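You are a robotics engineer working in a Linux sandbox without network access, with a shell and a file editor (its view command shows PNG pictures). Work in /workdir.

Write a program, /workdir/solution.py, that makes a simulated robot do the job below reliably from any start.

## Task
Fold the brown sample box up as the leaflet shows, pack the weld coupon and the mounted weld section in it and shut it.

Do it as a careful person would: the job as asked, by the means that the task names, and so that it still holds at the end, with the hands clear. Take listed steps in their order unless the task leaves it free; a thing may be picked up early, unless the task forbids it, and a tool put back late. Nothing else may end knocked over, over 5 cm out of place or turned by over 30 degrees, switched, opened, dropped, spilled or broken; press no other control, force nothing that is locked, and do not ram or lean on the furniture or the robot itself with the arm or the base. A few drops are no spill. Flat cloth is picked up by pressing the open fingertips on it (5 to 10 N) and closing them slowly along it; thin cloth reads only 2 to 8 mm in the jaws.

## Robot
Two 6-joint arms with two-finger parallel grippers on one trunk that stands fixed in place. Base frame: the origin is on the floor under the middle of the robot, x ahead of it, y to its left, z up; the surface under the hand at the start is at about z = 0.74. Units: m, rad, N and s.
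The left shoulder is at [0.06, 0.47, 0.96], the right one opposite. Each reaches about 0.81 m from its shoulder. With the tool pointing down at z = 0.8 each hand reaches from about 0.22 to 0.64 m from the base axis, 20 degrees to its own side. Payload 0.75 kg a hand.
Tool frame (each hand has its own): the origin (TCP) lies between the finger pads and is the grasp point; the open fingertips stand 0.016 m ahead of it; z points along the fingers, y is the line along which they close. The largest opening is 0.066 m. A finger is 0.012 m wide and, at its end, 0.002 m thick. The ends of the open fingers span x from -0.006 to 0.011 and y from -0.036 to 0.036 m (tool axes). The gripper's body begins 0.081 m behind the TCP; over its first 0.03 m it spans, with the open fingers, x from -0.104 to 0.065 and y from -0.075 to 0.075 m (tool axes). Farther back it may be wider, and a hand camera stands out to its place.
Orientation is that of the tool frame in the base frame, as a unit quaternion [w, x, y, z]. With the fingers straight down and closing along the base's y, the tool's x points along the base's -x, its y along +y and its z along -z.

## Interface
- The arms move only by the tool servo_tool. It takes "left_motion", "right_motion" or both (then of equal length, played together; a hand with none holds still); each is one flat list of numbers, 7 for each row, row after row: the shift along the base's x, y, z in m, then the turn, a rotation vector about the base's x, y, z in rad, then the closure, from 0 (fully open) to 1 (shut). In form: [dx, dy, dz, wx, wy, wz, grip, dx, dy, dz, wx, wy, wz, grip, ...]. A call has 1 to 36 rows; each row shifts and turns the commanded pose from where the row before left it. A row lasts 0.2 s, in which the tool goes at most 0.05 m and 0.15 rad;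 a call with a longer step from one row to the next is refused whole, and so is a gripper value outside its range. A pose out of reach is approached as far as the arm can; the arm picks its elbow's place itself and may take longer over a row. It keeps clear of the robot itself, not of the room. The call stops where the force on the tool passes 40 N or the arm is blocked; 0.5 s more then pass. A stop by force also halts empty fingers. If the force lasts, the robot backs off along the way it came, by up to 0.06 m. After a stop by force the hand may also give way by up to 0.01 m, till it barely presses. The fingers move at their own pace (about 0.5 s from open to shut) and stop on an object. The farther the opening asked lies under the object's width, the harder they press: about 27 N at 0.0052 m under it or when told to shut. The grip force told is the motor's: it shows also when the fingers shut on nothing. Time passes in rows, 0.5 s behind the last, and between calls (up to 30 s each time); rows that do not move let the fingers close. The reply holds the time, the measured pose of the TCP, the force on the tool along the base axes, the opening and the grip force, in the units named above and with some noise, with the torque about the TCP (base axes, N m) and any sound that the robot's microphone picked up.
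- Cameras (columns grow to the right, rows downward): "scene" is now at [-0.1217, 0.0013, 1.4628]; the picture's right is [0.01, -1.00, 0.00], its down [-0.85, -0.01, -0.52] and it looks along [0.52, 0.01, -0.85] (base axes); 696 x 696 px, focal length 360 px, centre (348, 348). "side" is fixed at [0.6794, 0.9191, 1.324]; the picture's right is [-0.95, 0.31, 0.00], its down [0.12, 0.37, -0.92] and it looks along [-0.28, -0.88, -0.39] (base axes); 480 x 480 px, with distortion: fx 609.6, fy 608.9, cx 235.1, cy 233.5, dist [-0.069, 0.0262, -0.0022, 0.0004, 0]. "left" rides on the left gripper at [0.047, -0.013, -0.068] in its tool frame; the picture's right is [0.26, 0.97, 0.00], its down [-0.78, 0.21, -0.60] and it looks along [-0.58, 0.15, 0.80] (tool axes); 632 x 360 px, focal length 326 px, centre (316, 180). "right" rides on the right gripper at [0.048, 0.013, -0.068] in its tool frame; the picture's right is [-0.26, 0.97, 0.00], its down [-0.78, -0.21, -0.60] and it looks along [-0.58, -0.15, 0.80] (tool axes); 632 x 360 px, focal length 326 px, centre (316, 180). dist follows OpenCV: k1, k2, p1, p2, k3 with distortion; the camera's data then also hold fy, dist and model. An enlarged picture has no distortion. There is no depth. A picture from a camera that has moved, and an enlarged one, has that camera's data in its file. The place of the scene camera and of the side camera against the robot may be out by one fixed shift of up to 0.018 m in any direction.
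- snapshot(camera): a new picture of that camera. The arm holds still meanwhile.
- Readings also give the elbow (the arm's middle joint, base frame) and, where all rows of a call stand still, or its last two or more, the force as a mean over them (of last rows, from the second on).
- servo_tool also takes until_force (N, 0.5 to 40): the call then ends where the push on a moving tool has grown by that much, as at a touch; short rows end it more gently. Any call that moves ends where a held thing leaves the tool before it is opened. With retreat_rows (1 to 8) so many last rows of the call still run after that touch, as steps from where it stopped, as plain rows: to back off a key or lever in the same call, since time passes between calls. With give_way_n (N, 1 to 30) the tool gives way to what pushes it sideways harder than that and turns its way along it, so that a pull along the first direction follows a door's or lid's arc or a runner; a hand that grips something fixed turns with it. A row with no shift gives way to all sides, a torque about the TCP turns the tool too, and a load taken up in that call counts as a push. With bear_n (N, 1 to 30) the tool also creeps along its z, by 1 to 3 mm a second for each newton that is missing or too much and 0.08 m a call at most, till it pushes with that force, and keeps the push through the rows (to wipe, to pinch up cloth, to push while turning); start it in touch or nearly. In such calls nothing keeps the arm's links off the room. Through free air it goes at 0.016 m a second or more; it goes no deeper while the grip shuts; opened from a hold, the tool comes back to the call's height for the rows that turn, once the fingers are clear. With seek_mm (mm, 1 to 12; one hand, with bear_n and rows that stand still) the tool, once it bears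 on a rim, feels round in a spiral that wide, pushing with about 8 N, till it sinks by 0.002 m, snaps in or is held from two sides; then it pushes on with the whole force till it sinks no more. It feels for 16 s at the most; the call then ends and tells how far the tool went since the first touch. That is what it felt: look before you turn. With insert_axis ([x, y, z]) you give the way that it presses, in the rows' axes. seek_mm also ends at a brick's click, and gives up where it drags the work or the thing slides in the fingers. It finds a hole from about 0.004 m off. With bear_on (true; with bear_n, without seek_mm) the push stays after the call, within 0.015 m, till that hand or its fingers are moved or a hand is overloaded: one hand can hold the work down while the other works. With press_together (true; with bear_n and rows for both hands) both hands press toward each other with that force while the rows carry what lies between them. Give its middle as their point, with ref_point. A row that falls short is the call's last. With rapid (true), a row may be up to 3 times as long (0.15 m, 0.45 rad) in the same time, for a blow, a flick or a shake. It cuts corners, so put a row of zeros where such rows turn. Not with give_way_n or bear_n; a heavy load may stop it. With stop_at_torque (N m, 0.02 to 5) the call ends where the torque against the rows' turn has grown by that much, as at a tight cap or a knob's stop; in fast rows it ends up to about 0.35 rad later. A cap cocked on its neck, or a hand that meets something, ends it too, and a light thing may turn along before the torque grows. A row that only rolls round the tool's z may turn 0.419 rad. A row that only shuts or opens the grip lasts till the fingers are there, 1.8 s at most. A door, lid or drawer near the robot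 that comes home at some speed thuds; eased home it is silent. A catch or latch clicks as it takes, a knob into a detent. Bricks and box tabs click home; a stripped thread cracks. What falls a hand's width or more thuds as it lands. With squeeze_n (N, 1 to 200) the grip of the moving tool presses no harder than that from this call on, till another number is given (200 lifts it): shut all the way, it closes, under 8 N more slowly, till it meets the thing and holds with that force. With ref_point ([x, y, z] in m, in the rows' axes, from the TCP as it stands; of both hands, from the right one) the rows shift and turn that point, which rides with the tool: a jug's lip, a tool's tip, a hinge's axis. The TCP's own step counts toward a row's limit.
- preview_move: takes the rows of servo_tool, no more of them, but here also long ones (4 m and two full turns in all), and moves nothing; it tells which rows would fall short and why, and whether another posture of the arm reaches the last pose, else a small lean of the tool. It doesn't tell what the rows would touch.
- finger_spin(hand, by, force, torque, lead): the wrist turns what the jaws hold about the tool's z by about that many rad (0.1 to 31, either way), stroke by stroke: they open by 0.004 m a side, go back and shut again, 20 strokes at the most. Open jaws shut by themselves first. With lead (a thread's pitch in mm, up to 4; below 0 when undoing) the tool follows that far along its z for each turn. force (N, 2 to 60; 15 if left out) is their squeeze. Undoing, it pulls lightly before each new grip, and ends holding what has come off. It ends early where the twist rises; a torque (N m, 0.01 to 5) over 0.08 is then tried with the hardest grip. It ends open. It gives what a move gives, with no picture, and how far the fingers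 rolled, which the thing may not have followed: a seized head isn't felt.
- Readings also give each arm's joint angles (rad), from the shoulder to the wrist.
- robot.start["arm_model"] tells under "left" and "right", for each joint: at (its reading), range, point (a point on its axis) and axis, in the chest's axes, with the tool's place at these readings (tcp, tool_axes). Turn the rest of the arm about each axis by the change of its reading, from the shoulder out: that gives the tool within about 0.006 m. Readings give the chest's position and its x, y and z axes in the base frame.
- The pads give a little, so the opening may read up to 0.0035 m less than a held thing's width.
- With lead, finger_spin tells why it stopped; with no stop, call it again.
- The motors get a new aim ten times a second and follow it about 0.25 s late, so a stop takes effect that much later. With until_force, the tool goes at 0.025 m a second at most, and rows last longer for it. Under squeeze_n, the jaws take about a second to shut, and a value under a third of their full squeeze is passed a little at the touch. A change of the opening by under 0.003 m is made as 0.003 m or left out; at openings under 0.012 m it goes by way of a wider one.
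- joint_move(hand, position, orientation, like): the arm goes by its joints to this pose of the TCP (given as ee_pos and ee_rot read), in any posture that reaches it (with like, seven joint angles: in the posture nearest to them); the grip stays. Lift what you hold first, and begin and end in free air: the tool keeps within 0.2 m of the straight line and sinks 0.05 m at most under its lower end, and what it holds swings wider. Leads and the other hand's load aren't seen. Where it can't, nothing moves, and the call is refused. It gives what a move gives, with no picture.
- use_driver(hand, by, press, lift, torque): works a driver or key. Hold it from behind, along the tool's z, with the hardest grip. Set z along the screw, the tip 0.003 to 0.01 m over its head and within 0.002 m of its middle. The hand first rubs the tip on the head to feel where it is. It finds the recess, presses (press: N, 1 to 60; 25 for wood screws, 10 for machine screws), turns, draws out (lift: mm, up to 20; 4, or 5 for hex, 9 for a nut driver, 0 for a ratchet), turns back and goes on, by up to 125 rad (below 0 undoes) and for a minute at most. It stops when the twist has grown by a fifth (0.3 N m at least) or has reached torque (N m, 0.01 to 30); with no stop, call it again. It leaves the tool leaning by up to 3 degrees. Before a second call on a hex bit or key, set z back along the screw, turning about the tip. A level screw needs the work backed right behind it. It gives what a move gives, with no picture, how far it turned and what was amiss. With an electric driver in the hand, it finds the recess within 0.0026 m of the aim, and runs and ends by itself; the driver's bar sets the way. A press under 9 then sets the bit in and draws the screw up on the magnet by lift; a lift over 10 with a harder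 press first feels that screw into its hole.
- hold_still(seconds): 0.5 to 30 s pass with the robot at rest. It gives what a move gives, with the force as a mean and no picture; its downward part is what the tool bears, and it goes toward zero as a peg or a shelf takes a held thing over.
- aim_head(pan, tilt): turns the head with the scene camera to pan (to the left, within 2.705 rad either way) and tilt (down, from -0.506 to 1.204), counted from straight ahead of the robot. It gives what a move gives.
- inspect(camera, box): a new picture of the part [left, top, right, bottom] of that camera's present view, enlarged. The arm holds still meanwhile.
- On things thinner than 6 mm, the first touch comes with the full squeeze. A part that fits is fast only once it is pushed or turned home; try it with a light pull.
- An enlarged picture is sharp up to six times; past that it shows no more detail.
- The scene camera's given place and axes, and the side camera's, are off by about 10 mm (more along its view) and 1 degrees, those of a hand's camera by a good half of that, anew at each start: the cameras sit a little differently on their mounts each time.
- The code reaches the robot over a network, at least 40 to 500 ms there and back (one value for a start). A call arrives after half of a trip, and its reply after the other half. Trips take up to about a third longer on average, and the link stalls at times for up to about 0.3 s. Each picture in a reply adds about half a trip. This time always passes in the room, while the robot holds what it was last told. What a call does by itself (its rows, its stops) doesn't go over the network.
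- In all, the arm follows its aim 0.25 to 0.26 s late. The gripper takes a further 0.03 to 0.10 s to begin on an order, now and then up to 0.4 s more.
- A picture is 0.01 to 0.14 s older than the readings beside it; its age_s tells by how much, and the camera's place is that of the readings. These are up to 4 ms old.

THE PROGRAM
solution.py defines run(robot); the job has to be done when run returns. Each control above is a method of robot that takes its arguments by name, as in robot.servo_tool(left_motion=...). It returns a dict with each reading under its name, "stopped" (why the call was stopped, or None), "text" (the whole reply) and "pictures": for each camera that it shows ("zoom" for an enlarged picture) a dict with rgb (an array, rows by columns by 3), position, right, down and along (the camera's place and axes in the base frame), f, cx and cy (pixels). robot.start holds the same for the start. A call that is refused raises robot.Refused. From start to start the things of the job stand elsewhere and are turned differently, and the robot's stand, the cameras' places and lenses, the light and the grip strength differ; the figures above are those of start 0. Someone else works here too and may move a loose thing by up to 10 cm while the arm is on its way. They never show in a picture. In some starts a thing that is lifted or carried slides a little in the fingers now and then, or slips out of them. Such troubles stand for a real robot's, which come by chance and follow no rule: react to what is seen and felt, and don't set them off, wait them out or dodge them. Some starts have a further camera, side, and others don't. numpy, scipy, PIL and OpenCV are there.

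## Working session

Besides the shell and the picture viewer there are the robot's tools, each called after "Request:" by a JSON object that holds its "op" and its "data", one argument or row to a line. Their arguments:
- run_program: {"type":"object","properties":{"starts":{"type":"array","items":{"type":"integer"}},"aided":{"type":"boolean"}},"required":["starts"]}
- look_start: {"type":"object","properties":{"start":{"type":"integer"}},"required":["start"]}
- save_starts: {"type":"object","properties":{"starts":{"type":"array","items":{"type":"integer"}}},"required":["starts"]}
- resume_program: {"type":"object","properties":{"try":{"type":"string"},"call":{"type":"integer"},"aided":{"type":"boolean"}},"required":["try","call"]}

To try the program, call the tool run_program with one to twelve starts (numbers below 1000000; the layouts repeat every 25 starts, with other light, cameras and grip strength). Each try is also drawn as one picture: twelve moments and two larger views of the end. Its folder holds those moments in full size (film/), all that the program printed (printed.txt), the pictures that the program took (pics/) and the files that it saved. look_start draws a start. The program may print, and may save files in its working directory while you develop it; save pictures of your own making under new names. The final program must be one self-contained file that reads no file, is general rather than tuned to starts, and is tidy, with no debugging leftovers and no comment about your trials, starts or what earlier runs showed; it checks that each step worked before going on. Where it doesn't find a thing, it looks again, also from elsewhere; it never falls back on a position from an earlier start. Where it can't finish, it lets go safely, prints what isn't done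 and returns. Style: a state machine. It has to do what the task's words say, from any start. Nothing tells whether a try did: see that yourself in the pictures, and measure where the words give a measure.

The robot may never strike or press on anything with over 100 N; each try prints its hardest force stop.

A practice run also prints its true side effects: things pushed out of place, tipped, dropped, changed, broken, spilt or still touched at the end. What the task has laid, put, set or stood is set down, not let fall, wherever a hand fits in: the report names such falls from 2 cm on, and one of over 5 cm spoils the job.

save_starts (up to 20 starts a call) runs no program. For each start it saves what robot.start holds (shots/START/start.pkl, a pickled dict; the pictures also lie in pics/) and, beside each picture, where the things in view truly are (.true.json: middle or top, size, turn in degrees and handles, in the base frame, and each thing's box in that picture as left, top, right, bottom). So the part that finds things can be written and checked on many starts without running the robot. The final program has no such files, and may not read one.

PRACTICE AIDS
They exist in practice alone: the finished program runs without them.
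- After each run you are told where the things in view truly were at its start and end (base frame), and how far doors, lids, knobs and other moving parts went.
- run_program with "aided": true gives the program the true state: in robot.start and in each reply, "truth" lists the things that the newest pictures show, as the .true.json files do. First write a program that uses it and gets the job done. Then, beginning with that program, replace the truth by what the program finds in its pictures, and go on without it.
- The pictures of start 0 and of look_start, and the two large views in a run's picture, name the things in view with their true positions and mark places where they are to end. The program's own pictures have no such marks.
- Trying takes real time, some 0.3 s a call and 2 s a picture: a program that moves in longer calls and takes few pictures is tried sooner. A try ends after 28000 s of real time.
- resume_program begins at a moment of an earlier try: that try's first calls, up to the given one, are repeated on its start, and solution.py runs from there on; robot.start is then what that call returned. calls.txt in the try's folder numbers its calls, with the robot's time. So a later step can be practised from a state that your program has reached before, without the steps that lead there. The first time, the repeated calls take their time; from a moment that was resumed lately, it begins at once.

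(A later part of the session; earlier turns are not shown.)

```bash
cd /workdir/dev; cat h_box.py; cat data.py
```

```text
# ---------------------------------------------------------------- fitting the folded box to a picture

TRAY = ("front wall", "wall top", "inner wall", "right side", "left side", "right front ear", "left front ear")
SHADED = ("front wall", "right side", "left side", "right wing", "left wing", "flap")
SWING = {"back wall": (0, 92), "lid": (0, 98), "front wall": (0, 92), "wall top": (0, 100), "inner wall": (0, 105)}


def held(box, name):
    """Whether the box's shape leaves this crease no play that could be seen."""
    return box.rolled and name in TRAY or box.shut and name not in ("back wall", "lid")


def stays(box):
    """The front wall springs back unless the inner wall hooks over the ears."""
    return box.angles["front wall"] < 70 or box.angles["wall top"] + box.angles["inner wall"] > 110


def hangs_on(name, crease):
    return name == crease or name != "floor" and hangs_on(PANELS[name].parent, crease)


MOVED_BY = np.array([[hangs_on(name, crease) for crease in CREASES] for name in NAMES])


class Fit:
    """The evidence in one view for where the box stands and how it is folded."""

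    def __init__(self, view, colours, room):
        self.view = view
        self.card = np.float32(np.clip(4 * colours.warmth(view) - 2.8, -1, 1 - backdrop(view, room)) * (view.hidden < 0.01))
        self.coarse = cv2.resize(self.card, view.size // 2, interpolation=cv2.INTER_AREA)

    def search(self, box, guesses):
        """The place, with the turn of one of these guesses and not far from it, where the box covers the most card."""
        view, plane = self.view, Plane(self.view, cell=0.005)
        card, best = sample(self.card, view.project(plane.points)) * plane.known, (-np.inf, None)
        for guess in guesses:
            there = box.at(guess)
            shadow = [view.on_plane(view.project(there.point(name, panel.corners)), TABLE) - guess.p for name, panel in PANELS.items()]
            score = cv2.filter2D(card, -1, plane.stencil(shadow, 0, 90), borderType=cv2.BORDER_CONSTANT)
            score -= 400 * np.linalg.norm(plane.xy - guess.p[:2], axis=-1)
            cell = np.unravel_index(score.argmax(), score.shape)
            best = max(best, (score[cell], Place(*plane.xy[cell], guess.yaw)), key=lambda pair: pair[0])
        return best[1]

    def score(self, box, place):
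        """The card that the box covers, and the edges that it explains."""
        view, box = self.view, box.at(place)
        pixel = np.linalg.norm(view.p - place.p - UP * TABLE) / view.f
        covered = np.sum(silhouette(view, box, 2) * self.coarse) * (2 * pixel) ** 2 / 2e-5
        outline = Outline(view, box)
        crowd = np.exp(-cdist(outline.uv, outline.uv, "sqeuclidean") * (pixel / 0.005) ** 2).sum(1)
        return covered + 5 * np.sum((outline.profile(view, 2).max(1, initial=0) - 0.2) / crowd) - self.odd_shades(box)

    def odd_shades(self, box):
        """Card is equally bright on both sides of a flat crease, and seldom so across a folded one."""
        spots = np.array([[box.point(name, panel.at(out, along * panel.width)) for along in (-0.3, -0.1, 0.1, 0.3)]
                          for crease in SHADED for panel in [PANELS[crease]] for name, out in ((crease, 0.018), (panel.parent, -0.018))])
        points, view = spots.reshape(-1, 3), self.view
        reach, uv = hits([box.frame(name) for name in NAMES], view.p, points), view.project(points)
        seen = ((reach.min(0) > 0.993) & (sample(self.card, uv) > 0)).reshape(-1, 2, 4).all(1)
        step = abs(np.diff(sample(view.light, uv).reshape(-1, 2, 4), axis=1)[:, 0])
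        angles = np.abs([[box.angles[name]] for name in SHADED])
        return np.sum(seen * (4 * (angles < 15) * np.clip((step - 0.06) / 0.12, 0, 1) + 3 * (angles > 55) * np.clip((0.07 - step) / 0.05, 0, 1)))

    def scan(self, box, place, name, changing):
        """The box with this crease at whatever angle fits clearly better. One that was not worked on can only have jumped."""
        now, (low, high) = box.angles[name], SWING.get(name, (-45 if "ear" in name else 0, 130))
        step = 2.5 if name in ("lid", "back wall") else 5
        least, toll = (step, 2) if changing else (20, 8)
        boxes = [box.folded({name: a}) for a in np.arange(low, high, step) if abs(a - now) > least and not held(box, name)]
        return max([box, *filter(stays, boxes)], key=lambda b: self.score(b, place) - toll * (b is not box))

    def refine(self, box, place, reaches, play):
        """Draws the box's edges onto those in the picture; each crease has about so many degrees of play."""
        fixed = [held(box, name) or abs(box.angles[name]) < 0.1 for name in CREASES]
        prior, moved = np.diag(np.r_[0.02, 0.02, 0.15, rad(np.where(fixed, 0.001, play))] ** -2), np.zeros(3 + len(CREASES))
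        for reach in reaches:
            there = box.at(place)
            outline = Outline(self.view, there)
            miss, sure = outline.match(self.view, reach)
            slope = self.view.gradient(outline.points, outline.normal)
            pivots = [(UP, place.p)] + [(there.frame(n)[0] @ PANELS[n].axis, there.point(n, PANELS[n].hinge)) for n in CREASES]
            J = np.c_[slope[:, :2], np.transpose([np.sum(slope * np.cross(axis, outline.points - at), 1) for axis, at in pivots])]
            J[:, 3:] *= MOVED_BY[outline.panel]
            step = robust_step(J, miss, sure, np.where(outline.free, 1, 1.8) * (1 + reach / 6), prior, moved)[0]
            place, moved = Place(*(np.r_[place.p[:2], place.yaw] + step[:3])), moved + step
            box = box.folded({name: box.angles[name] + change for name, change in zip(CREASES, deg(step[3:]))})
        return box, place

    def agreement(self, box, place):
        """The share of the box's free edges that the picture shows where they should be."""
        outline = Outline(self.view, box.at(place))
        return np.sum(outline.profile(self.view, 3).max(1, initial=0)[outline.free] > 0.2) / max(40, outline.free.sum())

    def strayed(self, box, place):
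        """Whether the box's edges, as far as they are in sight, lie elsewhere."""
        outline = Outline(self.view, box.at(place))
        there = outline.profile(self.view, 1).max(1, initial=0)[outline.free] > 0.2
        return len(there) > 25 and (there.mean() < 0.55 or there.mean() < 0.8 and self.refine(box, place, (8, 8, 5, 3), 0.3)[1].apart(place) > 0.006)

    def best(self, starts, changing):
        """The shape and the place that fit best, beginning with each of these in turn."""
        found = []
        for box, place in starts:
            box, place = self.refine(box, place, (12, 8, 5), 0.3)
            for name in changing:
                box = self.scan(box, place, name, True)
            found.append(self.refine(box, place, (8, 5), 3))
        box, place = max(found, key=lambda pair: self.score(*pair))
        for name in CREASES:
            box = self.scan(box, place, name, name in changing)
        return self.refine(box, place, (6, 4, 4), 3)


def hypotheses(before, after):
    """The shapes that a job may have left, and the creases that it may have changed."""
    changed = [name for name in CREASES if abs(after.angles[name] - before.angles[name]) > 5]
    halfway = before.folded({name: (before.angles[name] + after.angles[name]) / 2 for name in changed})
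    return [after, before, halfway] if changed else [after], changed


def guesses_along(way):
    """Places along a way, and at its ends turned a little either way."""
    return [Place(*place.p[:2], place.yaw + swing) for place in way
            for swing in rad(np.arange(-24, 25, 4) if place in (way[0], way[-1]) else (-3, 0, 3))]
"""cases(run): labelled looks of an aided run"""
import os; os.environ['LIB']=' '.join(sorted(f for f in os.listdir('/workdir/dev') if f[1]=='_' and f[0] in 'abcdefghij' and f.endswith('.py')))
exec(open('/workdir/dev/lib.py').read())
import time
TN={'lid flap':'flap','right lid wing':'right wing','left lid wing':'left wing'}
SHORT={'right side':'Rs','left side':'Ls','right front ear':'Rfe','left front ear':'Lfe','right back ear':'Rbe','left back ear':'Lbe','front wall':'fw','wall top':'wt','inner wall':'iw','back wall':'bw','lid':'lid','right wing':'Rw','left wing':'Lw','flap':'fl'}
def records(run):
    out=[]
    with open(f'{run}/state.pkl','rb') as f:
        while True:
            try: out.append(pickle.load(f))
            except EOFError: return out
def true_angles(T): return {TN.get(n[17:],n[17:]):t['now'] for n,t in T.items() if 'now' in t}
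def true_place(T):
    b=T['brown sample box']; P=Place(*b['centre'][:2],rad(b['yaw'])); A=[[0,0,0]]; B=[b['centre']]
    for k in ('right side','left side','front wall','back wall'):
        t=T.get('brown sample box '+k)
        if t and np.linalg.norm((P.world(PANELS[k].hinge)-t['pivot'])[:2])<0.0025: A.append(PANELS[k].hinge); B.append(t['pivot'])
    return Place(*least_squares(lambda x:np.r_[(Place(*x).world(np.array(A))-B)[:,:2].ravel(),0.05*(x[2]-P.yaw)],[*P.p[:2],P.yaw]).x)
class Run:
    def __init__(s,name):
        s.name=name; s.dir='/workdir/runs/'+name; s.rec=records(s.dir); s.cal=c=s.rec[0]; s.gauge=Place(*c['gauge'])
        s.colours=Colours.__new__(Colours); vars(s.colours).update(c['colours'])
        s.room=Room(c['edges'],[Solid(t,1) for t in c['things']])
        L=readlog(s.dir); last={}; N=[]
        for n,d in enumerate(L):
            last.update({k:v for k,v in d.items() if k.startswith(('left_','right_'))})
            if d['pics'] and n: N.append((n,dict(last)))
        F=[f for f in sorted(glob.glob(f'{s.dir}/pics/*.png'),key=lambda f:int(os.path.basename(f).split('_')[0])) if not os.path.basename(f).startswith('000')]
        s.pic={n:(f,d) for (n,d),f in zip(N,F[-len(N):])}
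    def arms(s,n):
        A={h:Arm(h,s.pic[n][1]) for h in HANDS}
        for h,a in A.items(): a.calibrate(s.cal['faults'][h])
        return A
    def view(s,n): return hide_robot(View(load(s.pic[n][0])).shifted(s.cal['fault']),s.arms(n))
    def of(s,what): return [r for r in s.rec if r['what']==what]
    def truth(s,r): return Box(true_angles(r['T'])),s.gauge.then(true_place(r['T']))
def draw(view,box,im=None,col=(255,0,0)):
    im=np.uint8(np.clip(view.rgb,0,255)).copy() if im is None else im
    o=Outline(view,box)
    for u,f in zip(o.uv,o.free): cv2.circle(im,(int(u[0]),int(u[1])),1,col if f else (0,255,255) if col[0] else col,-1)
    return im
RUNS=[os.path.basename(d) for d in sorted(glob.glob('/workdir/runs/048*')+glob.glob('/workdir/runs/053*'))]
```

```bash
cd /workdir/dev; sed -n 1,330p d_ops.py
```

```text
# ---------------------------------------------------------------- the moves that the jobs are made of

VERTICAL = np.diag([0.0, 0.0, 1.0])
CREASE, UPRIGHT = 1.4, 92


class Hands(Body):
    def __init__(self, robot):
        super().__init__(robot)
        self.room, self.card = Room(), np.zeros((1, 3))

    def work_at(self, place, box, room):
        for arm in self.arms.values():
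            arm.work = place
        self.room, self.card = room, place.world(box.cloud())

    def clearance(self, hand, steps, grip):
        gap, points, obstacle = np.inf, hand_points(grip), np.vstack([self.card, *(thing.points for thing in self.room.things)])
        for q in steps:
            p, R = forward(hand, q)[:2]
            gap = min(gap, self.room.gap(points @ R.T + p), self.room.gap(forearm(hand, q)) - 0.04,
                      hand_gap(grip, (obstacle - p) @ R), (points @ R[2]).min() + p[2] - TABLE)
        return gap

    def travel(self, goals):
        """Takes the arms to these joint angles and grips, arching the shoulder as far as is needed to pass over things."""
        ways = {}
        for hand, (goal, grip) in goals.items():
            arm = self.arms[hand]
            start = inverse(hand, *arm.goal)
            routes = []
            for arch in (0, 0.15, 0.3, 0.45):
                up = np.array([0, -arch, 0, 0, 0, 0])
                route = [start + (goal - start) * share + up for share in (0.1, 0.9) if arch] + [goal]
                routes.append((min(0.04, self.clearance(hand, joint_steps([start, *route])[1:-1:2], grip)) - 0.01 * arch, route))
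                if routes[-1][0] > 0.03:
                    break
            ways[hand] = arm.joint_way(max(routes, key=lambda r: r[0])[1], grip)
        self.move(ways)

    def ferry(self, hand, stroke):
        """Carries a held item to above where this stroke begins: round tall things, and as low over the rest as may be."""
        arm, work = self.arms[hand], self.arms[hand].work
        way = [dict(to=arm.aim, R=work.R.T @ arm.goal[1]),
               *arm.joint_way([inverse(hand, work.world(stroke.tcps[0] + UP * 0.04), work.R @ stroke.R)], arm.grip)]
        places, shares = np.array([[*w["to"][:2], TABLE + 0.026] for w in way]), np.linspace(0, 1, len(way))[:, None]
        inward = unit(-work.world(places) * [1, 1, 0]) @ work.R * np.minimum(1, 4 * np.minimum(shares, 1 - shares))
        low = [thing for thing in self.room.things if thing.corners[:, 2].max() < TABLE + 0.05]
        tall = self.room.without(*low)

        def crowded(bulge):
            gaps = [min(tall.gap(work.world(at + (hand_points(0.4) - arm.point) @ w["R"].T)), tall.gap(work.world(at[None])) - 0.045)
                    for at, w in zip(places + bulge * inward, way)]
            return np.sum(np.maximum(0, 0.025 - np.array(gaps)) ** 2)

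        places += min((0, 0.02, 0.04, 0.07, 0.1, 0.14, -0.04), key=crowded) * inward
        obstacle = work.local(np.vstack([self.card, *(thing.points for thing in low)]))
        for at, w in zip(places, way):
            at[2] = obstacle[np.linalg.norm(obstacle[:, :2] - at[:2], axis=1) < 0.06, 2].max(initial=TABLE + 0.006) + 0.02
            while at[2] < TABLE + 0.2 and hand_gap(0.4, (obstacle - at) @ w["R"] + arm.point) < 0.008:
                at[2] += 0.01
        self.move({hand: [dict(w, to=np.r_[places[k, :2], places[max(0, k - 1):k + 2, 2].max()], step=0.025)
                          for k, w in enumerate(way)]}, holding=True)

    def home(self, *hands):
        hands = hands or HANDS
        self.travel({hand: (HOME[hand], self.arms[hand].grip) for hand in hands})
        astray = [hand for hand in hands if np.linalg.norm(self.arms[hand].error) > 0.004]
        if astray:
            self.move({hand: self.arms[hand].joint_way([HOME[hand] - 0.06, HOME[hand]], self.arms[hand].grip) + [{}]
                       for hand in astray})
            for hand in astray:
                self.arms[hand].register()

    def hover(self, strokes):
        goals = {}
        for hand, k in strokes.items():
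            arm = self.arms[hand]
            arm.point = k.point
            goals[hand] = inverse(hand, arm.work.world(k.tcps[0] + UP * HOVER), arm.work.R @ k.R), k.grip
        self.travel(goals)

    def let_go(self, *hands, by=UP * 0.02):
        for hand in hands:
            self.arms[hand].anchor()
            self.arms[hand].bias = np.zeros(6)
        self.move({hand: [dict(push=np.zeros(3), rows=2, heading=unit(by)), dict(to=self.arms[hand].aim + by, step=0.01)]
                   for hand in hands})

    def leave(self, *hands):
        aims = {hand: self.arms[hand].aim for hand in hands}
        self.move({hand: [dict(to=aim + UP * max(0, TABLE + HOVER + 0.02 - aim[2]))] for hand, aim in aims.items()})
        self.home(*hands)

    def free(self):
        """Opens both hands, wherever they are, and takes them home."""
        for arm in self.arms.values():
            arm.restart()
        self.move({hand: [dict(grip=min(arm.grip, 0.5), rows=3)] for hand, arm in self.arms.items()})
        self.leave(*HANDS)

    def touch(self, spots):
        """Lowers the fingertips till they rest on what lies at these places."""
        self.move({hand: [dict(to=at + UP * 0.03), dict(to=at + UP * 0.008, step=0.011)] for hand, at in spots.items()})
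        self.settle(*spots, within=0.0015, tries=1)
        sinking = dict(spots)
        for depth in np.arange(-0.002, 0.018, 0.003):
            before = {hand: self.arms[hand].tip[2] for hand in sinking}
            self.move({hand: [dict(to=at - UP * depth, step=0.004, heading=-UP)] for hand, at in sinking.items()})
            sinking = {hand: at for hand, at in sinking.items()
                       if depth < 0 or self.arms[hand].error[2] < 0.002 or before[hand] - self.arms[hand].tip[2] > 0.001}
            if not sinking:
                break
        for hand in spots:
            self.arms[hand].anchor(VERTICAL)

    def press(self, hand, at, force):
        self.touch({hand: at})
        self.move({hand: [dict(push=-min(force, 18) * UP, rows=3, heading=-UP)]})
        if force > 18:
            self.move({hand: [dict(push=-np.clip(force + 19 - self.arms[hand].force[2], 12, force) * UP, rows=2)]})

    def pinch(self, hand, at):
        self.move({hand: [dict(to=at, step=0.03)]})
        self.settle(hand, within=0.002, tries=1)
        self.move({hand: [dict(grip=1.0, rows=3)]})

    def meet_edge(self, hand, way, force):
        """Slides a fingertip lightly along the table till it pushes on an edge with this force."""
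        arm, hold = self.arms[hand], self.arms[other(hand)].push
        start = arm.tip
        self.move({hand: [dict(push=-UP, heading=UP, rows=2)]})
        for share in (0.15, 0.3, 0.5, 0.75, 1, 1, 1, 1):
            gone = (arm.tip - start) @ way
            self.move({hand: [dict(to=start + way * (gone + 0.0015), heading=way, rows=2, push=force * share * way - UP)],
                       other(hand): [dict(push=hold - 0.5 * force * share * way, rows=2)]})
            if (arm.tip - start) @ way > 0.02:
                break
            if share == 1 and (arm.tip - start) @ way - gone < 0.0007:
                return
        raise Trouble("the fingertip found no edge")

    def sweep(self, hand, waypoint, angles, hold, back):
        """Carries a fingertip round a crease, holds it there so that the crease sets, and goes back."""
        arm = self.arms[hand]
        for a, b in zip(angles, angles[1:]):
            self.move({hand: [waypoint(x, 1) for x in ((a + b) / 2, b)]})
            arm.correct(0.7)
        self.settle(hand, tries=6)
        self.wait(hold)
        arm.bias = arm.bias * 0.5
        self.move({hand: [waypoint(x, 0.8 - k / 5) for k, x in enumerate(np.linspace(angles[-1], back, 6)[1:])]})


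# ---------------------------------------------------------------- the jobs

PRESSING = any_roll(tool_directions((0, 15, 30, 42), 30))


def pressing(routes, boxes, touched=("floor", "lid", "back wall"), orientations=PRESSING):
    """Choices that bring the shut fingertips along one of these routes, each a list of places and a cost."""
    return Choices((Stroke(R, 0, 1.0, path + lift, cost + 1.5 * (1 + R[2, 2]))
                    for R in orientations for lift in [UP * overhang(R, 0, 1.0)] for path, cost in routes), boxes, touched)


def lifting_orientations(out):
    """Orientations in which one finger's inner face looks at an edge, leaning back from it a little."""
    for lean in (12, 20, 30):
        c, s = np.cos(rad(lean)), np.sin(rad(lean))
        face, down = UP * s - out * c, -UP * c - out * s
        for skew in (0, 14, -14, 28, -28):
            for side in (-1, 1):
                yield frame(rot(face * rad(skew)) @ down, -side * face), side, ((lean - 14) / 18) ** 2 + (skew / 28) ** 2


def ramp_orientations(axis, inward, least):
    """Orientations in which one open finger's inner face is a ramp under an edge that runs along this axis."""
    for z in tool_directions((22, 28, 35, 42, 50)):
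        face = unit(np.cross(z, axis))
        face = face * np.sign(face[2])
        lean = deg(np.arcsin(face[2]))
        if z @ inward > 0 and least <= lean <= 62:
            for side in (-1, 1):
                yield frame(z, -side * face), side, lean, max(0, (least + 20 - lean) / 16) ** 2 + 0.8 * (z @ axis) ** 2


class Slide(Job):
    """Moves the box over the table, along a way that is known to be clear."""

    name, STEPS = "move the box", 40

    def standing(self, room, place):
        return 0

    def leg(self, room, way):
        """The plan for as much of the way as can be done in one go."""
        for count in range(min(len(way), self.STEPS + 1), 1, -1):
            self.way = way[:count]
            plan = self.plan(room, *(way[k] for k in np.unique(np.linspace(0, count - 1, max(4, count // 2)).astype(int))),
                             limit=4.5 if count > 4 else WORST)
            if plan.hand:
                return plan
        return Plan()


class Drag(Slide):
    """Slides the box under the fingertips of both hands. These slip round on the card, so they turn farther than the box is to."""

    FORCE, SLIP, STEPS = 5.0, 1.3, 6

    def __init__(self, box):
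        spots = {"floor": [(0, -40), (0, 40)], "inner wall": [(-60, -158), (60, -158)], "front wall": [(0, -106)], "back wall": [(0, 106)],
                 "lid": [(0, 200)], "right side": [(115, -55), (115, 40)], "left side": [(-115, -55), (-115, 40)]}
        lying = [name for name in spots if box.frame(name)[0][2, 2] > 0.998]
        choices = pressing([(np.array([spot(*xy)]), 0) for name in lying for xy in spots[name]], [box], (*lying, "wall top"),
                           any_roll(tool_directions((0, 20, 38), 45), 45))
        super().__init__(box, choices, choices)
        self.together += crowding(np.linalg.norm(choices.paths - choices.paths[:, 0], axis=-1) - 0.12, 0.2)

    def perform(self, hands, hand, worker, holder):
        strokes, start = {hand: worker, other(hand): holder}, self.way[0]
        hands.touch({h: k.path[0] for h, k in strokes.items()})
        hands.move({h: [dict(rows=5)] for h in HANDS}, bear_n=self.FORCE)
        steps = [start.of(place) for place in self.way]
        pivot = np.mean([k.path[0] for k in strokes.values()], 0)
        ways = {h: [] for h in HANDS}
        for h in HANDS:
            tips = [step.world(pivot) + turn(2, self.SLIP * wrap(step.yaw)) @ (hands.arms[h].aim - pivot) for step in steps]
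            ways[h] = [dict(to=to, R=step.R @ strokes[h].R, rows=4, push=4 * (to - last) / (np.linalg.norm(to - last) + 0.003))
                       for step, to, last in zip(steps[1:], tips[1:], tips)] + [dict(rows=3)]
        hands.move(ways, bear_n=self.FORCE)
        for arm in hands.arms.values():
            arm.restart()
        hands.let_go(*HANDS, by=UP * 0.03)


class Carry(Slide):
    """Pinches a standing wall and slides the box by it. The jaws never lean outward, since that would open the wall's crease."""

    GRIP = 0.4

    def __init__(self, box, walls):
        strokes, pinched = [], box if box.rolled else box.folded({name: max(box.angles[name], UPRIGHT + 1) for name in walls})
        for name in walls:
            normal = pinched.frame(name)[0][:, 2]
            for along in (-0.04, 0, 0.04):
                at = pinched.point(name, PANELS[name].at(0.028, along, 0.0034 * (name == "front wall")))
                for skew in (0, 15, -15, 30, -30):
                    z = rot(normal * rad(skew)) @ -(pinched.frame(name)[0] @ PANELS[name].out)
                    strokes += [Stroke(frame(z, side * normal), 0, self.GRIP, [at], (skew / 30) ** 2) for side in (-1, 1)]
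        super().__init__(box, Choices(strokes, [box], (*walls, "wall top", "inner wall")))

    def perform(self, hands, hand, worker, holder):
        hands.pinch(hand, worker.path[0])
        steps = [self.way[0].of(place) for place in self.way]
        hands.move({hand: [dict(to=step.world(worker.path[0]) + UP * 0.002, R=step.R @ worker.R, step=0.02) for step in steps]}, holding=True)
        hands.settle(hand, within=0.003, tries=1)
        hands.move({hand: [dict(grip=self.GRIP, rows=2)]})


def sliding(box, room, way):
    """The job that takes the box farthest along this way, and its plan."""
    walls = [name for name in ("left side", "right side") if 60 < box.angles[name] < 112] + ["front wall"] * box.rolled
    if walls:
        job = Carry(box, walls)
        plan = job.leg(room, way)
        if plan.hand:
            return job, plan
    job = Drag(box)
    return job, job.leg(room, way)


class RaiseLid(Job):
    """Lifts the flap's edge by friction, so that the lid's crease sets a little folded and the box can rock on it."""

    name, TOP, FORCE = "lid", 58, 8.0

    def __init__(self, box):
        flap = PANELS["flap"]
        self.out, self.radius = flap.out, flap.length + PANELS["lid"].length
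        self.angles = np.linspace(max(0, box.angles["lid"]), self.TOP, 15)
        boxes = [box.folded({"lid": a}) for a in self.angles[::7]]
        edges = {along: np.array([b.point("flap", flap.at(flap.length, along)) for b in boxes]) for along in (-0.04, 0, 0.04)}
        workers = (Stroke(R, side, 0.0, edge + UP * (overhang(R, side, 0) - CARD / 2), cost + (along / 0.08) ** 2)
                   for R, side, cost in lifting_orientations(self.out) for along, edge in edges.items())
        routes = [(np.array([spot(x, 103)]), abs(x) / 80) for x in (-45, 0, 45)]
        super().__init__(box.folded({"lid": 20}), Choices(workers, boxes, ("flap",)), pressing(routes, boxes[-1:]))

    def perform(self, hands, hand, worker, holder):
        arm, out = hands.arms[hand], self.out
        hands.press(other(hand), holder.path[0], 20)
        spokes = np.outer(np.cos(rad(self.angles)), out) + np.outer(np.sin(rad(self.angles)), UP)
        height, start = spokes[0][2] * self.radius, worker.path[0] + out * 0.008
        if height < 0.012:
            hands.touch({hand: start - UP * height})
        else:
            hands.move({hand: [dict(to=start - UP * 0.01, step=0.02)]})
        hands.meet_edge(hand, -spokes[0], self.FORCE)
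        hinge = arm.tip - spokes[0] * self.radius
        hands.move({hand: [dict(to=hinge + r * self.radius, push=-self.FORCE * r) for r in spokes[1:]]})
        hands.wait(3)
        hands.move({hand: [dict(push=np.zeros(3), rows=3, heading=out)], other(hand): [dict(push=-20 * UP, rows=3)]})
        hands.let_go(hand, by=out * 0.05 + UP * 0.02)
        hands.let_go(other(hand))


class FoldOver(Job):
    """Rocks the box on its raised lid to get a finger under a flat panel, then folds that panel up and over."""

    def __init__(self, box, name, top, hold=8):
        self.name, self.top, self.hold = name, top, hold
        panel = self.panel = PANELS[name]
        self.on_lid, lid = panel.parent == "lid", box.angles["lid"] + box.angles["back wall"]
        whole_front = name == "front wall"
        length = 0.0997 if whole_front else panel.length
        self.radius, self.down = length - 0.013, box.rocked(lid) if self.on_lid else box
        tilt = deg(np.arcsin(0.026 / abs(panel.at(length, panel.rim)[1] - PANELS["lid"].hinge[1])))
        rocked = box.rocked(np.clip(lid - tilt if self.on_lid else tilt + FLEX, 0, lid))
        angles = np.linspace(0, top, 5)[1:]
        boxes = [rocked, rocked] + [self.down.folded({name: a}) for a in angles]
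        workers = []
        for along in panel.rim + np.array([0, -0.18, 0.18]) * panel.width:
            under = np.array([self.down.point(panel.parent, panel.at(d, along, -CARD / 2)) for d in (length + 0.012, self.radius)])
            arc = [self.place(a, along) for a in angles]
            for R, side, lean, cost in ramp_orientations(panel.axis, -panel.out, 18 if whole_front else 28):
                workers.append(Stroke(R, side, 0.0, [*(under + UP * overhang(R, side, 0)), *arc],
                                      cost + ((along - panel.rim) / 0.06) ** 2, lean=lean, along=along))
        touched = (name, "inner wall", *(n for n, p in PANELS.items() if p.parent == name))
```

```bash
cd /workdir/dev; sed -n 330,900p d_ops.py
```

```text
        touched = (name, "inner wall", *(n for n, p in PANELS.items() if p.parent == name))
        routes = []
        for a in (0.015, -0.03):
            for b in (-0.035, 0, 0.035):
                at = PANELS[panel.parent].corners.mean(0) + UP * CARD / 2 + panel.out * a + panel.axis * b
                first = at if self.on_lid else flat(0, 205)
                routes.append((np.array([box.point("lid", first), rocked.point("lid", first), self.down.point(panel.parent, at)]),
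                               ((a - 0.015) / 0.07) ** 2 + (b / 0.07) ** 2))
        super().__init__(box.creased(name, top), Choices(workers, boxes, touched), pressing(routes, [box, rocked, boxes[-1]]),
                         (([0, 1, -2], slice(None)), (slice(0, -2), [2])))

    def place(self, angle, along):
        return self.down.folded({self.name: angle}).point(self.name, self.panel.at(self.radius, along, -0.0024))

    def perform(self, hands, hand, worker, holder):
        helper, out = other(hand), self.panel.out
        hands.move({helper: [dict(to=holder.path[0] + UP * 0.012), dict(to=holder.path[1], step=0.008)]})
        hands.settle(helper, tries=1)
        hands.touch({hand: worker.path[0]})
        level = UP * (hands.arms[hand].tip[2] - worker.path[0][2])
        outside, under = worker.path[:2] + level
        hands.move({hand: [dict(to=outside + UP * 0.002, heading=UP), dict(to=under + UP * 0.002, step=0.008)]})
        hands.settle(hand, within=0.0015, tries=1)
        hands.move({hand: [dict(to=under, push=-6 * UP, rows=2)]})
        if not self.on_lid:
            hands.move({helper: [dict(to=holder.path[0], step=0.008), dict(to=holder.path[0] + UP * 0.035),
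                                 dict(to=holder.path[2] + UP * 0.07)]})
        hands.press(helper, holder.path[2], 26)

        def waypoint(angle, load):
            normal = rad(max(angle, 85 - worker.lean))
            force = load * CREASE * self.panel.width / self.radius
            return dict(to=self.place(angle, worker.along) + level, push=force * (UP * np.cos(normal) - out * np.sin(normal)), rows=2)

        hands.sweep(hand, waypoint, np.linspace(0, self.top, 8), self.hold, self.top * 0.45)
        hands.let_go(hand, by=out * 0.02)
        hands.let_go(helper, by=holder.path[0] - holder.path[2] + UP * 0.01 if self.on_lid else UP * 0.02)


class FoldEar(Job):
    """Pinches the ear of a standing side and turns it round its crease, into the box."""

    GRIP = 0.5

    def __init__(self, box, name, top):
        self.name, panel = name, PANELS[name]
        inward, along = -PANELS[panel.parent].out, -panel.out
        self.angles = np.linspace(box.angles[name], top, 9)
        boxes = [box] + [box.folded({panel.parent: 89 if box.rolled else UPRIGHT, name: a}) for a in self.angles]
        middle = panel.at(0.039) + inward * 0.0005
        path = [b.point(name, middle) for b in boxes]
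        frames = np.array([b.frame(name)[0] for b in boxes])
        workers = [Stroke(frames @ frame(inward + panel.out * np.tan(rad(skew)), side * UP), 0, [self.GRIP] + [1.0] * len(self.angles),
                          path, (skew / 20) ** 2) for skew in (0, 10, -10, 20, -20) for side in (-1, 1)]
        routes = [(np.array([inward * x + along * y + spot(0, 0)]), (x / 0.12) ** 2 + (y / 0.15) ** 2)
                  for x in (0, 0.045) for y in (-0.02, 0.02, 0.06)]
        super().__init__(box.creased(name, top).folded({panel.parent: 90}),
                         Choices(workers, boxes, (name, panel.parent)), pressing(routes, boxes[-1:]))

    def perform(self, hands, hand, worker, holder):
        hands.press(other(hand), holder.path[0], 14)
        hands.pinch(hand, worker.path[0])
        way = [dict(to=to, R=R) for to, R in zip(worker.path[1:], worker.turns[1:])]
        hands.move({hand: way})
        hands.wait(4)
        back = [w for w, angle in zip(way, self.angles) if angle > 0.5 * self.angles[-1]]
        hands.move({hand: back[::-1] + [dict(grip=self.GRIP, rows=2)]})
        hands.let_go(*HANDS)


class RollFront(Job):
    """Pushes the front wall upright, rolls the inner wall over the ears and pinches it home."""

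    name, GRIP = "inner wall", 0.15
    # The leading fingertip's y and z and the opening, in mm; the push inward and downward, in N.
    ROLL = ((-78, 66, 56, 6, 1), (-68, 62, 56, 7, 4), (-57, 58, 56, 6, 6), (-51, 45, 56, 3, 7), (-46, 40, 36, 6, 9), (-48, 28, 33, 4, 9))

    def __init__(self, box):
        panel, now = PANELS["inner wall"], box.angles["wall top"] + box.angles["inner wall"]
        rising = [box.folded({"front wall": a}) for a in np.linspace(min(box.angles["front wall"] + 25, 80), 90, 3)]
        pushed = panel.at(np.interp(now, (5, 30), (0.024, 0.006)), 0, -CARD / 2)
        arc = np.array([b.point("inner wall", pushed) for b in rising])
        edge = box.point("inner wall", panel.at(panel.length))
        start = np.array([0, box.cloud()[:, 1].min() - 0.022, min(edge[2] - 0.02, arc[0, 2])])
        path = np.array([start, *arc, *(spot(0, y, z) for y, z, *_ in self.ROLL[2:4])])
        workers = [Stroke(frame(turn(1, rad(skew)) @ -UP, np.array([0.0, side, 0.0])), side, self.GRIP, path + [x, 0, 0],
                          (skew / 25) ** 2 + (x / 0.04) ** 2) for x in (-0.02, 0, 0.02) for skew in (0, 14, -14, 28, -28) for side in (-1, 1)]
        routes = [(np.array([spot(x, y)]), (x / 80) ** 2 + ((y - 50) / 80) ** 2) for x in (-30, 0, 30) for y in (50, 100)]
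        boxes = [box, *rising, *(rising[-1].folded({"wall top": top, "inner wall": 14}) for top in (65, 92))]
        front = ("front wall", "wall top", "inner wall", "right front ear", "left front ear")
        super().__init__(box.folded(dict.fromkeys((*front, "right side", "left side"), 90)),
                         Choices(workers, boxes, front), pressing(routes, boxes[-2:-1]))

    def perform(self, hands, hand, worker, holder):
        arm, helper, x = hands.arms[hand], other(hand), worker.path[0][0] / MM
        hands.press(helper, holder.path[0], 22)
        hands.sounds = ""
        hands.move({hand: [dict(to=worker.path[0], step=0.025)]})
        hands.settle(hand, within=0.002, tries=1)
        hands.move({hand: [dict(to=to, push=np.array([0, 3.0, 0]), rows=2) for to in worker.path[1:4]]})
        for y, z, gap, inward, down in self.ROLL[:3] + self.ROLL:
            grip = 1 - gap * MM / OPENING
            to = spot(x, y, z) + worker.R @ (arm.point - fingertip(worker.side, grip))
            hands.move({hand: [dict(to=to, grip=grip, push=np.array([0.0, inward, -down]), rows=3)]})
            arm.correct(0.5)
        if arm.error[2] > 0.012:
            raise Trouble("the inner wall does not go down behind the ears")
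        arm.point, arm.bias, low = TIP, np.zeros(6), spot(x, -78, 6)
        hands.move({hand: [dict(to=low + [0, 0.007, 0], grip=0.55, push=-9 * UP, rows=6)], helper: [dict(push=-16 * UP, rows=2)]})
        if arm.error[2] > 0:
            hands.move({hand: [dict(push=-18 * UP, rows=3)]})
        hands.move({hand: [dict(push=np.zeros(3), heading=UP, rows=2), dict(to=low, grip=1.0, rows=5)]})
        for back in (-6, -9, -11, -11):
            for lean in (13, back):
                hands.move({hand: [dict(R=turn(0, rad(lean)) @ frame(worker.R[:, 2] * [1, 0, 1], worker.R[:, 1] * [0, 1, 0]), rows=4)]})
            if "click" in hands.sounds:
                break
        hands.move({hand: [dict(grip=0.7, rows=6), dict(grip=0.1, rows=3)]})
        hands.let_go(*HANDS)

    def give_up(self, hands, plan):
        hands.move({plan.hand: [dict(grip=0.0, rows=3)]})
        hands.let_go(plan.hand, by=UP * 0.07)
        hands.let_go(other(plan.hand))


class Crimp(Job):
    """Pushes a panel that already stands farther over, so that it springs back less."""

    def __init__(self, box, name, top, hold=8):
        self.name, self.hold, panel = name, hold, PANELS[name]
        self.panel, self.radius = panel, panel.length - 0.013
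        self.down = box.rocked(box.angles["lid"] + box.angles["back wall"]) if panel.parent == "lid" else box
        self.angles = np.linspace(box.angles[name], top, 5)
        boxes = [self.down.folded({name: a}) for a in (self.angles[0], *self.angles)]
        workers = []
        for along in panel.rim + np.array([0, -0.18, 0.18]) * panel.width:
            arc, cost = [self.place(a, along) for a in self.angles], ((along - panel.rim) / 0.06) ** 2
            workers += [Stroke(R, 0, 1.0, [arc[0] + panel.out * 0.022, *arc], cost + 3 * (0.6 + R[:, 2] @ panel.out) ** 2, along=along)
                        for R in PRESSING if R[:, 2] @ panel.out < -0.2]
        routes = [(np.array([b.point(panel.parent, at) for b in (box, self.down)]), ((a - 0.015) / 0.07) ** 2 + (k / 0.07) ** 2)
                  for a in (0.015, -0.03) for k in (-0.035, 0, 0.035)
                  for at in [PANELS[panel.parent].corners.mean(0) + UP * CARD / 2 + panel.out * a + panel.axis * k]]
        touched = (name, *(n for n, p in PANELS.items() if p.parent == name))
        super().__init__(box.creased(name, top), Choices(workers, boxes, touched), pressing(routes, [box, boxes[-1]]))

    def place(self, angle, along):
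        return self.down.folded({self.name: angle}).point(self.name, self.panel.at(self.radius, along, -0.004))

    def perform(self, hands, hand, worker, holder):
        helper, out = other(hand), self.panel.out
        hands.move({helper: [dict(to=holder.path[0] + UP * 0.012)]})
        hands.press(helper, holder.path[1], 26)
        hands.move({hand: [dict(to=worker.path[0], step=0.03)]})
        hands.settle(hand, within=0.002, tries=1)

        def waypoint(angle, load):
            force = load * CREASE * self.panel.width / self.radius * min(1, (angle - self.angles[0]) / 40)
            return dict(to=self.place(angle, worker.along), push=force * (UP * np.cos(rad(angle)) - out * np.sin(rad(angle))), rows=2)

        hands.sweep(hand, waypoint, self.angles, self.hold, self.angles[-1] * 0.55)
        hands.let_go(hand, by=out * 0.02)
        hands.let_go(helper, by=holder.path[0] - holder.path[1] + UP * 0.015)


class CreaseBack(Job):
    """Pins the back wall to the table and tips the tray up by one side, which folds the back wall's crease."""

    name, GRIP, TOP = "back wall", 0.4, 55

    def __init__(self, box):
        angles = np.r_[0, np.linspace(0, self.TOP, 6), 0.4 * self.TOP]
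        boxes = [box] + [box.tipped(a) for a in angles[1:]]
        self.turns = turn(0, -rad(angles))
        workers = []
        for name, y, first, swing in product(("left side", "right side"), (-0.04, -0.02), (40, 30, 20), (self.TOP, 40)):
            side, R = PANELS[name], box.frame(name)[0]
            path = [b.point(name, side.at(0.026) + [0, y, 0]) for b in boxes]
            leans = turn(0, rad(first - angles * swing / self.TOP))
            workers += [Stroke(leans @ frame(-R @ side.out, k * R[:, 2]), 0, [self.GRIP] + [1.0] * 6 + [self.GRIP], path,
                               (y + 0.04) * 8 + (self.TOP - swing) / 30) for k in (-1, 1)]
        routes = [(np.array([spot(x, 116)]), (x / 40) ** 2) for x in (-15, 0, 15)]
        super().__init__(box.folded({"back wall": 21}), Choices(workers, boxes, ("left side", "right side")),
                         pressing(routes, [boxes[-2]]), ((slice(0, -2), [0]),))

    def perform(self, hands, hand, worker, holder):
        hands.press(other(hand), holder.path[0], 20)
        hands.pinch(hand, worker.path[0])
        way = [dict(to=to, R=R, step=0.015, push=2.5 * T[:, 2]) for to, R, T in zip(worker.path, worker.turns, self.turns)]
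        hands.move({hand: way[2:-1]}, holding=True)
        hands.wait(8)
        hands.move({hand: [*way[-3:3:-1], dict(way[-1], push=np.zeros(3))]}, holding=True)
        hands.let_go(other(hand), by=UP * 0.035)
        hands.move({hand: [dict(way[1], push=np.zeros(3)), dict(grip=self.GRIP, rows=2)],
                    other(hand): [dict(to=holder.path[0] + [0, -0.01, 0.08], rows=5)]})
        hands.let_go(hand)


class Shut(Job):
    """One open hand strokes the lid over and ends astride its crease; the other holds the front wall, then tucks the flap in."""

    STAGES = ((43, 40, 0.11), (43, 42, 0.046), (59, 43, 0.046), (74, 44, 0.046), (87, 46, 0.046), (90, 54, 0.046), (90, 70, 0.046))
    name, ASTRIDE = "shut", (71, 81, 88)

    def __init__(self, box):
        now, lid, flap = (box.angles["back wall"], box.angles["lid"]), PANELS["lid"], PANELS["flap"]
        stages = [stage for stage in self.STAGES if sum(stage[:2]) > sum(now) + 8]
        boxes = [box, box] + [box.folded({"back wall": back, "lid": angle}) for back, angle, _ in stages]
        boxes += [box.folded({"back wall": 90, "lid": angle, "flap": box.angles["flap"] if angle < 75 else 92}) for angle in self.ASTRIDE]
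        workers = []
        for R, along in product(any_roll(tool_directions((22, 30, 38)), 15), (-0.025, 0, 0.025)):
            side = np.sign(R[2, 1]) or 1
            behind = -side * OPENING * R[:, 1]
            if behind[1] > 0.046 and 0.028 < -behind[2] < 0.043 and R[1, 2] < -0.25:
                radii = [stage[2] for stage in stages] + [(behind[1] - 0.001) / np.sin(rad(angle)) for angle in self.ASTRIDE]
                edge = box.point("lid", lid.at(lid.length, along)) - UP * 0.03
                path = [edge + [0, 0.04, 0], edge + [0, 0.005, 0]]
                path += [b.point("lid", lid.at(r, along, -0.003)) for b, r in zip(boxes[2:], radii)]
                workers.append(Stroke(R, side, 0.0, path, (along / 0.05) ** 2 + (behind[0] / 0.03) ** 2))
        ajar, half, shut = boxes[-3:]
        self.folds = np.linspace(box.angles["flap"], 108, 5)
        tuckers = []
        for x in (-0.03, 0, 0.03):
            arc = [ajar.folded({"flap": angle}).point("flap", flap.at(0.026, x, -0.003)) for angle in self.folds]
            path = [spot(x / MM, -58, 46), spot(x / MM, -135, 66), arc[0] + [0, -0.012, 0.022], *arc, spot(x / MM, arc[-1][1] / MM, 56),
                    spot(x / MM, -95, 62), half.point("lid", lid.at(0.14, x, -0.025)), shut.point("lid", lid.at(0.138, x, -0.002))]
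            tuckers += [Stroke(R, 0, 1.0, path, (x / 0.06) ** 2 + 4 * (0.83 - R[1, 2]))
                        for R in any_roll(tool_directions((50, 56), 15)) if R[1, 2] > 0.7]
        super().__init__(box.folded({"back wall": 88, "lid": 93, "flap": 86}), Choices(workers, boxes, ("lid", "flap", "back wall"), True),
                         Choices(tuckers, [boxes[-5], boxes[-4], *[ajar] * 6, half, half, half, shut],
                                 ("front wall", "wall top", "inner wall", "flap", "lid")), ((slice(-6, -2), slice(0, -2)),))

    def perform(self, hands, hand, worker, holder):
        helper, forward = other(hand), np.array([0.0, -1.0, 0.0])
        hands.press(helper, holder.path[0], 20)
        hands.move({hand: [dict(to=worker.path[0], step=0.03)]})
        hands.settle(hand, within=0.003, tries=1)
        for to in worker.path[1:-4]:
            hands.move({hand: [dict(to=to, step=0.015)]})
        hands.let_go(helper, by=0.008 * forward + UP * 0.016)
        hands.move({helper: [dict(to=holder.path[1], step=0.02)]})
        hands.move({hand: [dict(to=to, step=0.005, push=-3.5 * UP) for to in worker.path[-4:-2]]})
        hands.move({helper: [dict(to=holder.path[2] + 0.03 * forward, step=0.02), dict(to=holder.path[2], step=0.015)]})
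        hands.settle(*HANDS, within=0.0015, tries=1)
        for to, load in zip(holder.path[3:8], (0, 1, 3, 5, 6)):
            hands.move({helper: [dict(to=to, rows=3, push=-load * forward)], hand: [dict(push=0.7 * load * forward - 3.5 * UP, rows=3)]})
        hands.move({helper: [dict(to=holder.path[8], rows=5)], hand: [dict(to=worker.path[-2], push=4 * forward - 8 * UP, rows=5)]})
        hands.move({helper: [dict(to=holder.path[9], push=np.zeros(3), rows=3)], hand: [dict(push=-8 * UP, rows=3)]})
        hands.move({helper: [dict(to=holder.path[10] + 0.03 * forward, step=0.02), dict(to=holder.path[10], step=0.02)]})
        hands.move({helper: [dict(to=holder.path[11], step=0.008), dict(push=-15 * UP, rows=3)]})
        hands.wait(8)
        hands.let_go(hand, by=UP * 0.03 - 0.01 * forward)
        hands.let_go(helper)
        hands.wait(3)


class Transfer(Job):
    """Picks an item up from the table and sets it down at one of these targets: places in the box's frame, each with a cost."""

    def __init__(self, box, item, loose, targets, base):
        self.name, self.item, self.loose, self.base, self.picking = item.name, item, loose, base, {}
        self.grip, self.targets = 0.2 if item.round else 0.36, [place for place, _ in targets]
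        turns = product(range(0, 360, 30), [0]) if item.round else product((0, 180), (0, 15, -15, 30, -30))
        self.grasps = [(turn(2, rad(yaw)) @ turn(1, rad(tilt)) @ frame(-UP, np.array([0.0, 1.0, 0.0])), turn(2, rad(skew)),
                        (tilt / 30) ** 2 + (skew / 20) ** 2) for yaw, skew in turns for tilt in (0, 15, -15, 30, -30, 40, -40)]
        super().__init__(box, Choices((Stroke(place.R @ R, 0, self.grip, [place.p + UP * (base + 0.006 + overhang(R, 0, 0))], cost)
                                       for R, *_ in self.grasps for place, cost in targets), [box], ("floor",)))

    def picks(self, place):
        """The ways to take hold of the item with the box standing here."""
        source, beside = place.of(self.item.place), [place.local(item.solid.points) for item in self.loose if item is not self.item]
        return Choices((Stroke(source.R @ skew @ R, 0, 0.0, [source.p + UP * (TABLE + 0.006 + overhang(R, 0, 0))], cost)
                        for R, skew, cost in self.grasps), [Box(self.outcome.angles, [*self.outcome.load, *beside])], ("floor",))

    def flight(self, place):
        """For each target, the cost of having to lift the item over the raised lid."""
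        lines = np.linspace(place.local(self.item.place.p), [target.p for target in self.targets], 12)[..., :2]
        near = cdist(lines.reshape(-1, 2), self.sweep[self.sweep[:, 2] > TABLE + 0.06, :2]) < 0.055
        return 1.6 * near.any(1).reshape(12, -1).any(0)

    def plan(self, room, place, limit=WORST):
        best, picks, puts = Plan(), None, self.workers
        standing = self.standing(room, place) if self.base > TABLE else 0
        for hand in HANDS if standing < limit else ():
            if hand not in self.picking:
                self.picking[hand] = self.picks(place).costs(hand, [place], room.without(*(item.solid for item in self.loose)))[0]
            putting = puts.costs(hand, [place], self.room(room), limit - standing - self.picking[hand].min())[0]
            total = self.picking[hand][:, None] + putting.reshape(-1, len(self.targets)) + standing
            if total.min() < limit:
                total += self.flight(place)
            while total.min() < limit:
                picks = picks or self.picks(place)
                i, k = np.unravel_index(total.argmin(), total.shape)
                j = i * len(self.targets) + k
                if not picks.checked[i]:
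                    total[i] += picks.check_box(i)
                elif not puts.checked[j]:
                    total[i, k] += puts.check_box(j)
                else:
                    limit = total[i, k]
                    best = Plan(limit, hand, picks.strokes[i])
                    best.worker.put, best.target = puts.strokes[j], self.targets[k]
            picks = None
        return best

    def room(self, room):
        return room.without(self.item.solid)

    def moved(self, place, plan):
        return [Item(self.name, place.then(plan.target), self.base)]

    def holds(self, arm):
        return arm.grip > 0.9 and arm.width > 0.012

    def perform(self, hands, hand, worker, holder):
        hands.move({hand: [dict(to=worker.path[0] + UP * 0.03), dict(to=worker.path[0] + UP * 0.004, step=0.012)]})
        hands.settle(hand, within=0.002, tries=2)
        hands.move({hand: [dict(to=worker.path[0], step=0.004), dict(grip=1.0, rows=5)]})
        if not self.holds(hands.arms[hand]):
            raise Trouble(f"the {self.name} is not in the jaws")
        self.set_down(hands, hand, worker.put)

    def set_down(self, hands, hand, stroke):
        hands.ferry(hand, stroke)
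        hands.settle(hand, within=0.002, tries=1)
        hands.touch({hand: stroke.path[0]})
        if not self.holds(hands.arms[hand]):
            raise Trouble(f"the {self.name} slipped out of the jaws")
        hands.move({hand: [dict(grip=stroke.grip, rows=3)]})
        hands.let_go(hand)

    def give_up(self, hands, plan):
        if self.holds(hands.arms[plan.hand]):
            self.set_down(hands, plan.hand, plan.worker)
        else:
            hands.let_go(plan.hand)


def packing(box, item, loose):
    """Sets an item on one half of the box's floor, clear of where the flap and the wings come down and of what lies there already."""
    targets = []
    for yaw, x, y in product(rad(np.arange(0, 360, 30)), (-1, 1), (-1, 1)):
        half = Item(item.name, Place(0, 0, yaw)).corners.max(0) + 0.004 * item.round
        place = Place(x * (0.068 - half[0]), 0.006 + y * (0.05 - half[1]), yaw)
        gap = min((Item(item.name, place).solid.distance(points).min() for points in box.load), default=1)
        targets.append((gap, place, 0.3 * (y < 0)))
    least = min(0.008, max(gap for gap, *_ in targets))
    return Transfer(box, item, loose, [target for gap, *target in targets if gap >= least], TABLE + CARD)


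class Nudge(Job):
    """Presses on an item that lies too near a wall, at this place in the box's frame, and slides it toward the floor's middle."""

    def __init__(self, box, name, place):
        self.name, corners = name, Item(name, place).corners - STOWAGE_MIDDLE
        inward = np.maximum(0, -corners.min(0) - STOWAGE + 0.014) - np.maximum(0, corners.max(0) - STOWAGE + 0.014)
        top, self.target = place.p + UP * (TABLE + CARD + SIZES[name][2]), Place(*(place.p + inward)[:2], place.yaw)
        routes = [(np.array([spot(x, y)]), 0) for x in (-45, 0, 45) for y in (-30, 10, 50)]
        super().__init__(box, pressing([(np.array([top, top + inward * [1, 1, 0]]), 0)], [box, box]),
                         pressing([route for route in routes if np.linalg.norm(route[0] - top) > 0.08], [box]))

    def moved(self, place, plan):
        return [Item(self.name, place.then(self.target), TABLE + CARD)]

    def perform(self, hands, hand, worker, holder):
        hands.press(other(hand), holder.path[0], 18)
        hands.press(hand, worker.path[0], 12)
        way = worker.path[1] - worker.path[0]
        hands.move({hand: [dict(to=hands.arms[hand].aim + way, step=0.004, push=6 * unit(way) - 12 * UP)]})
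        hands.let_go(*HANDS)
```

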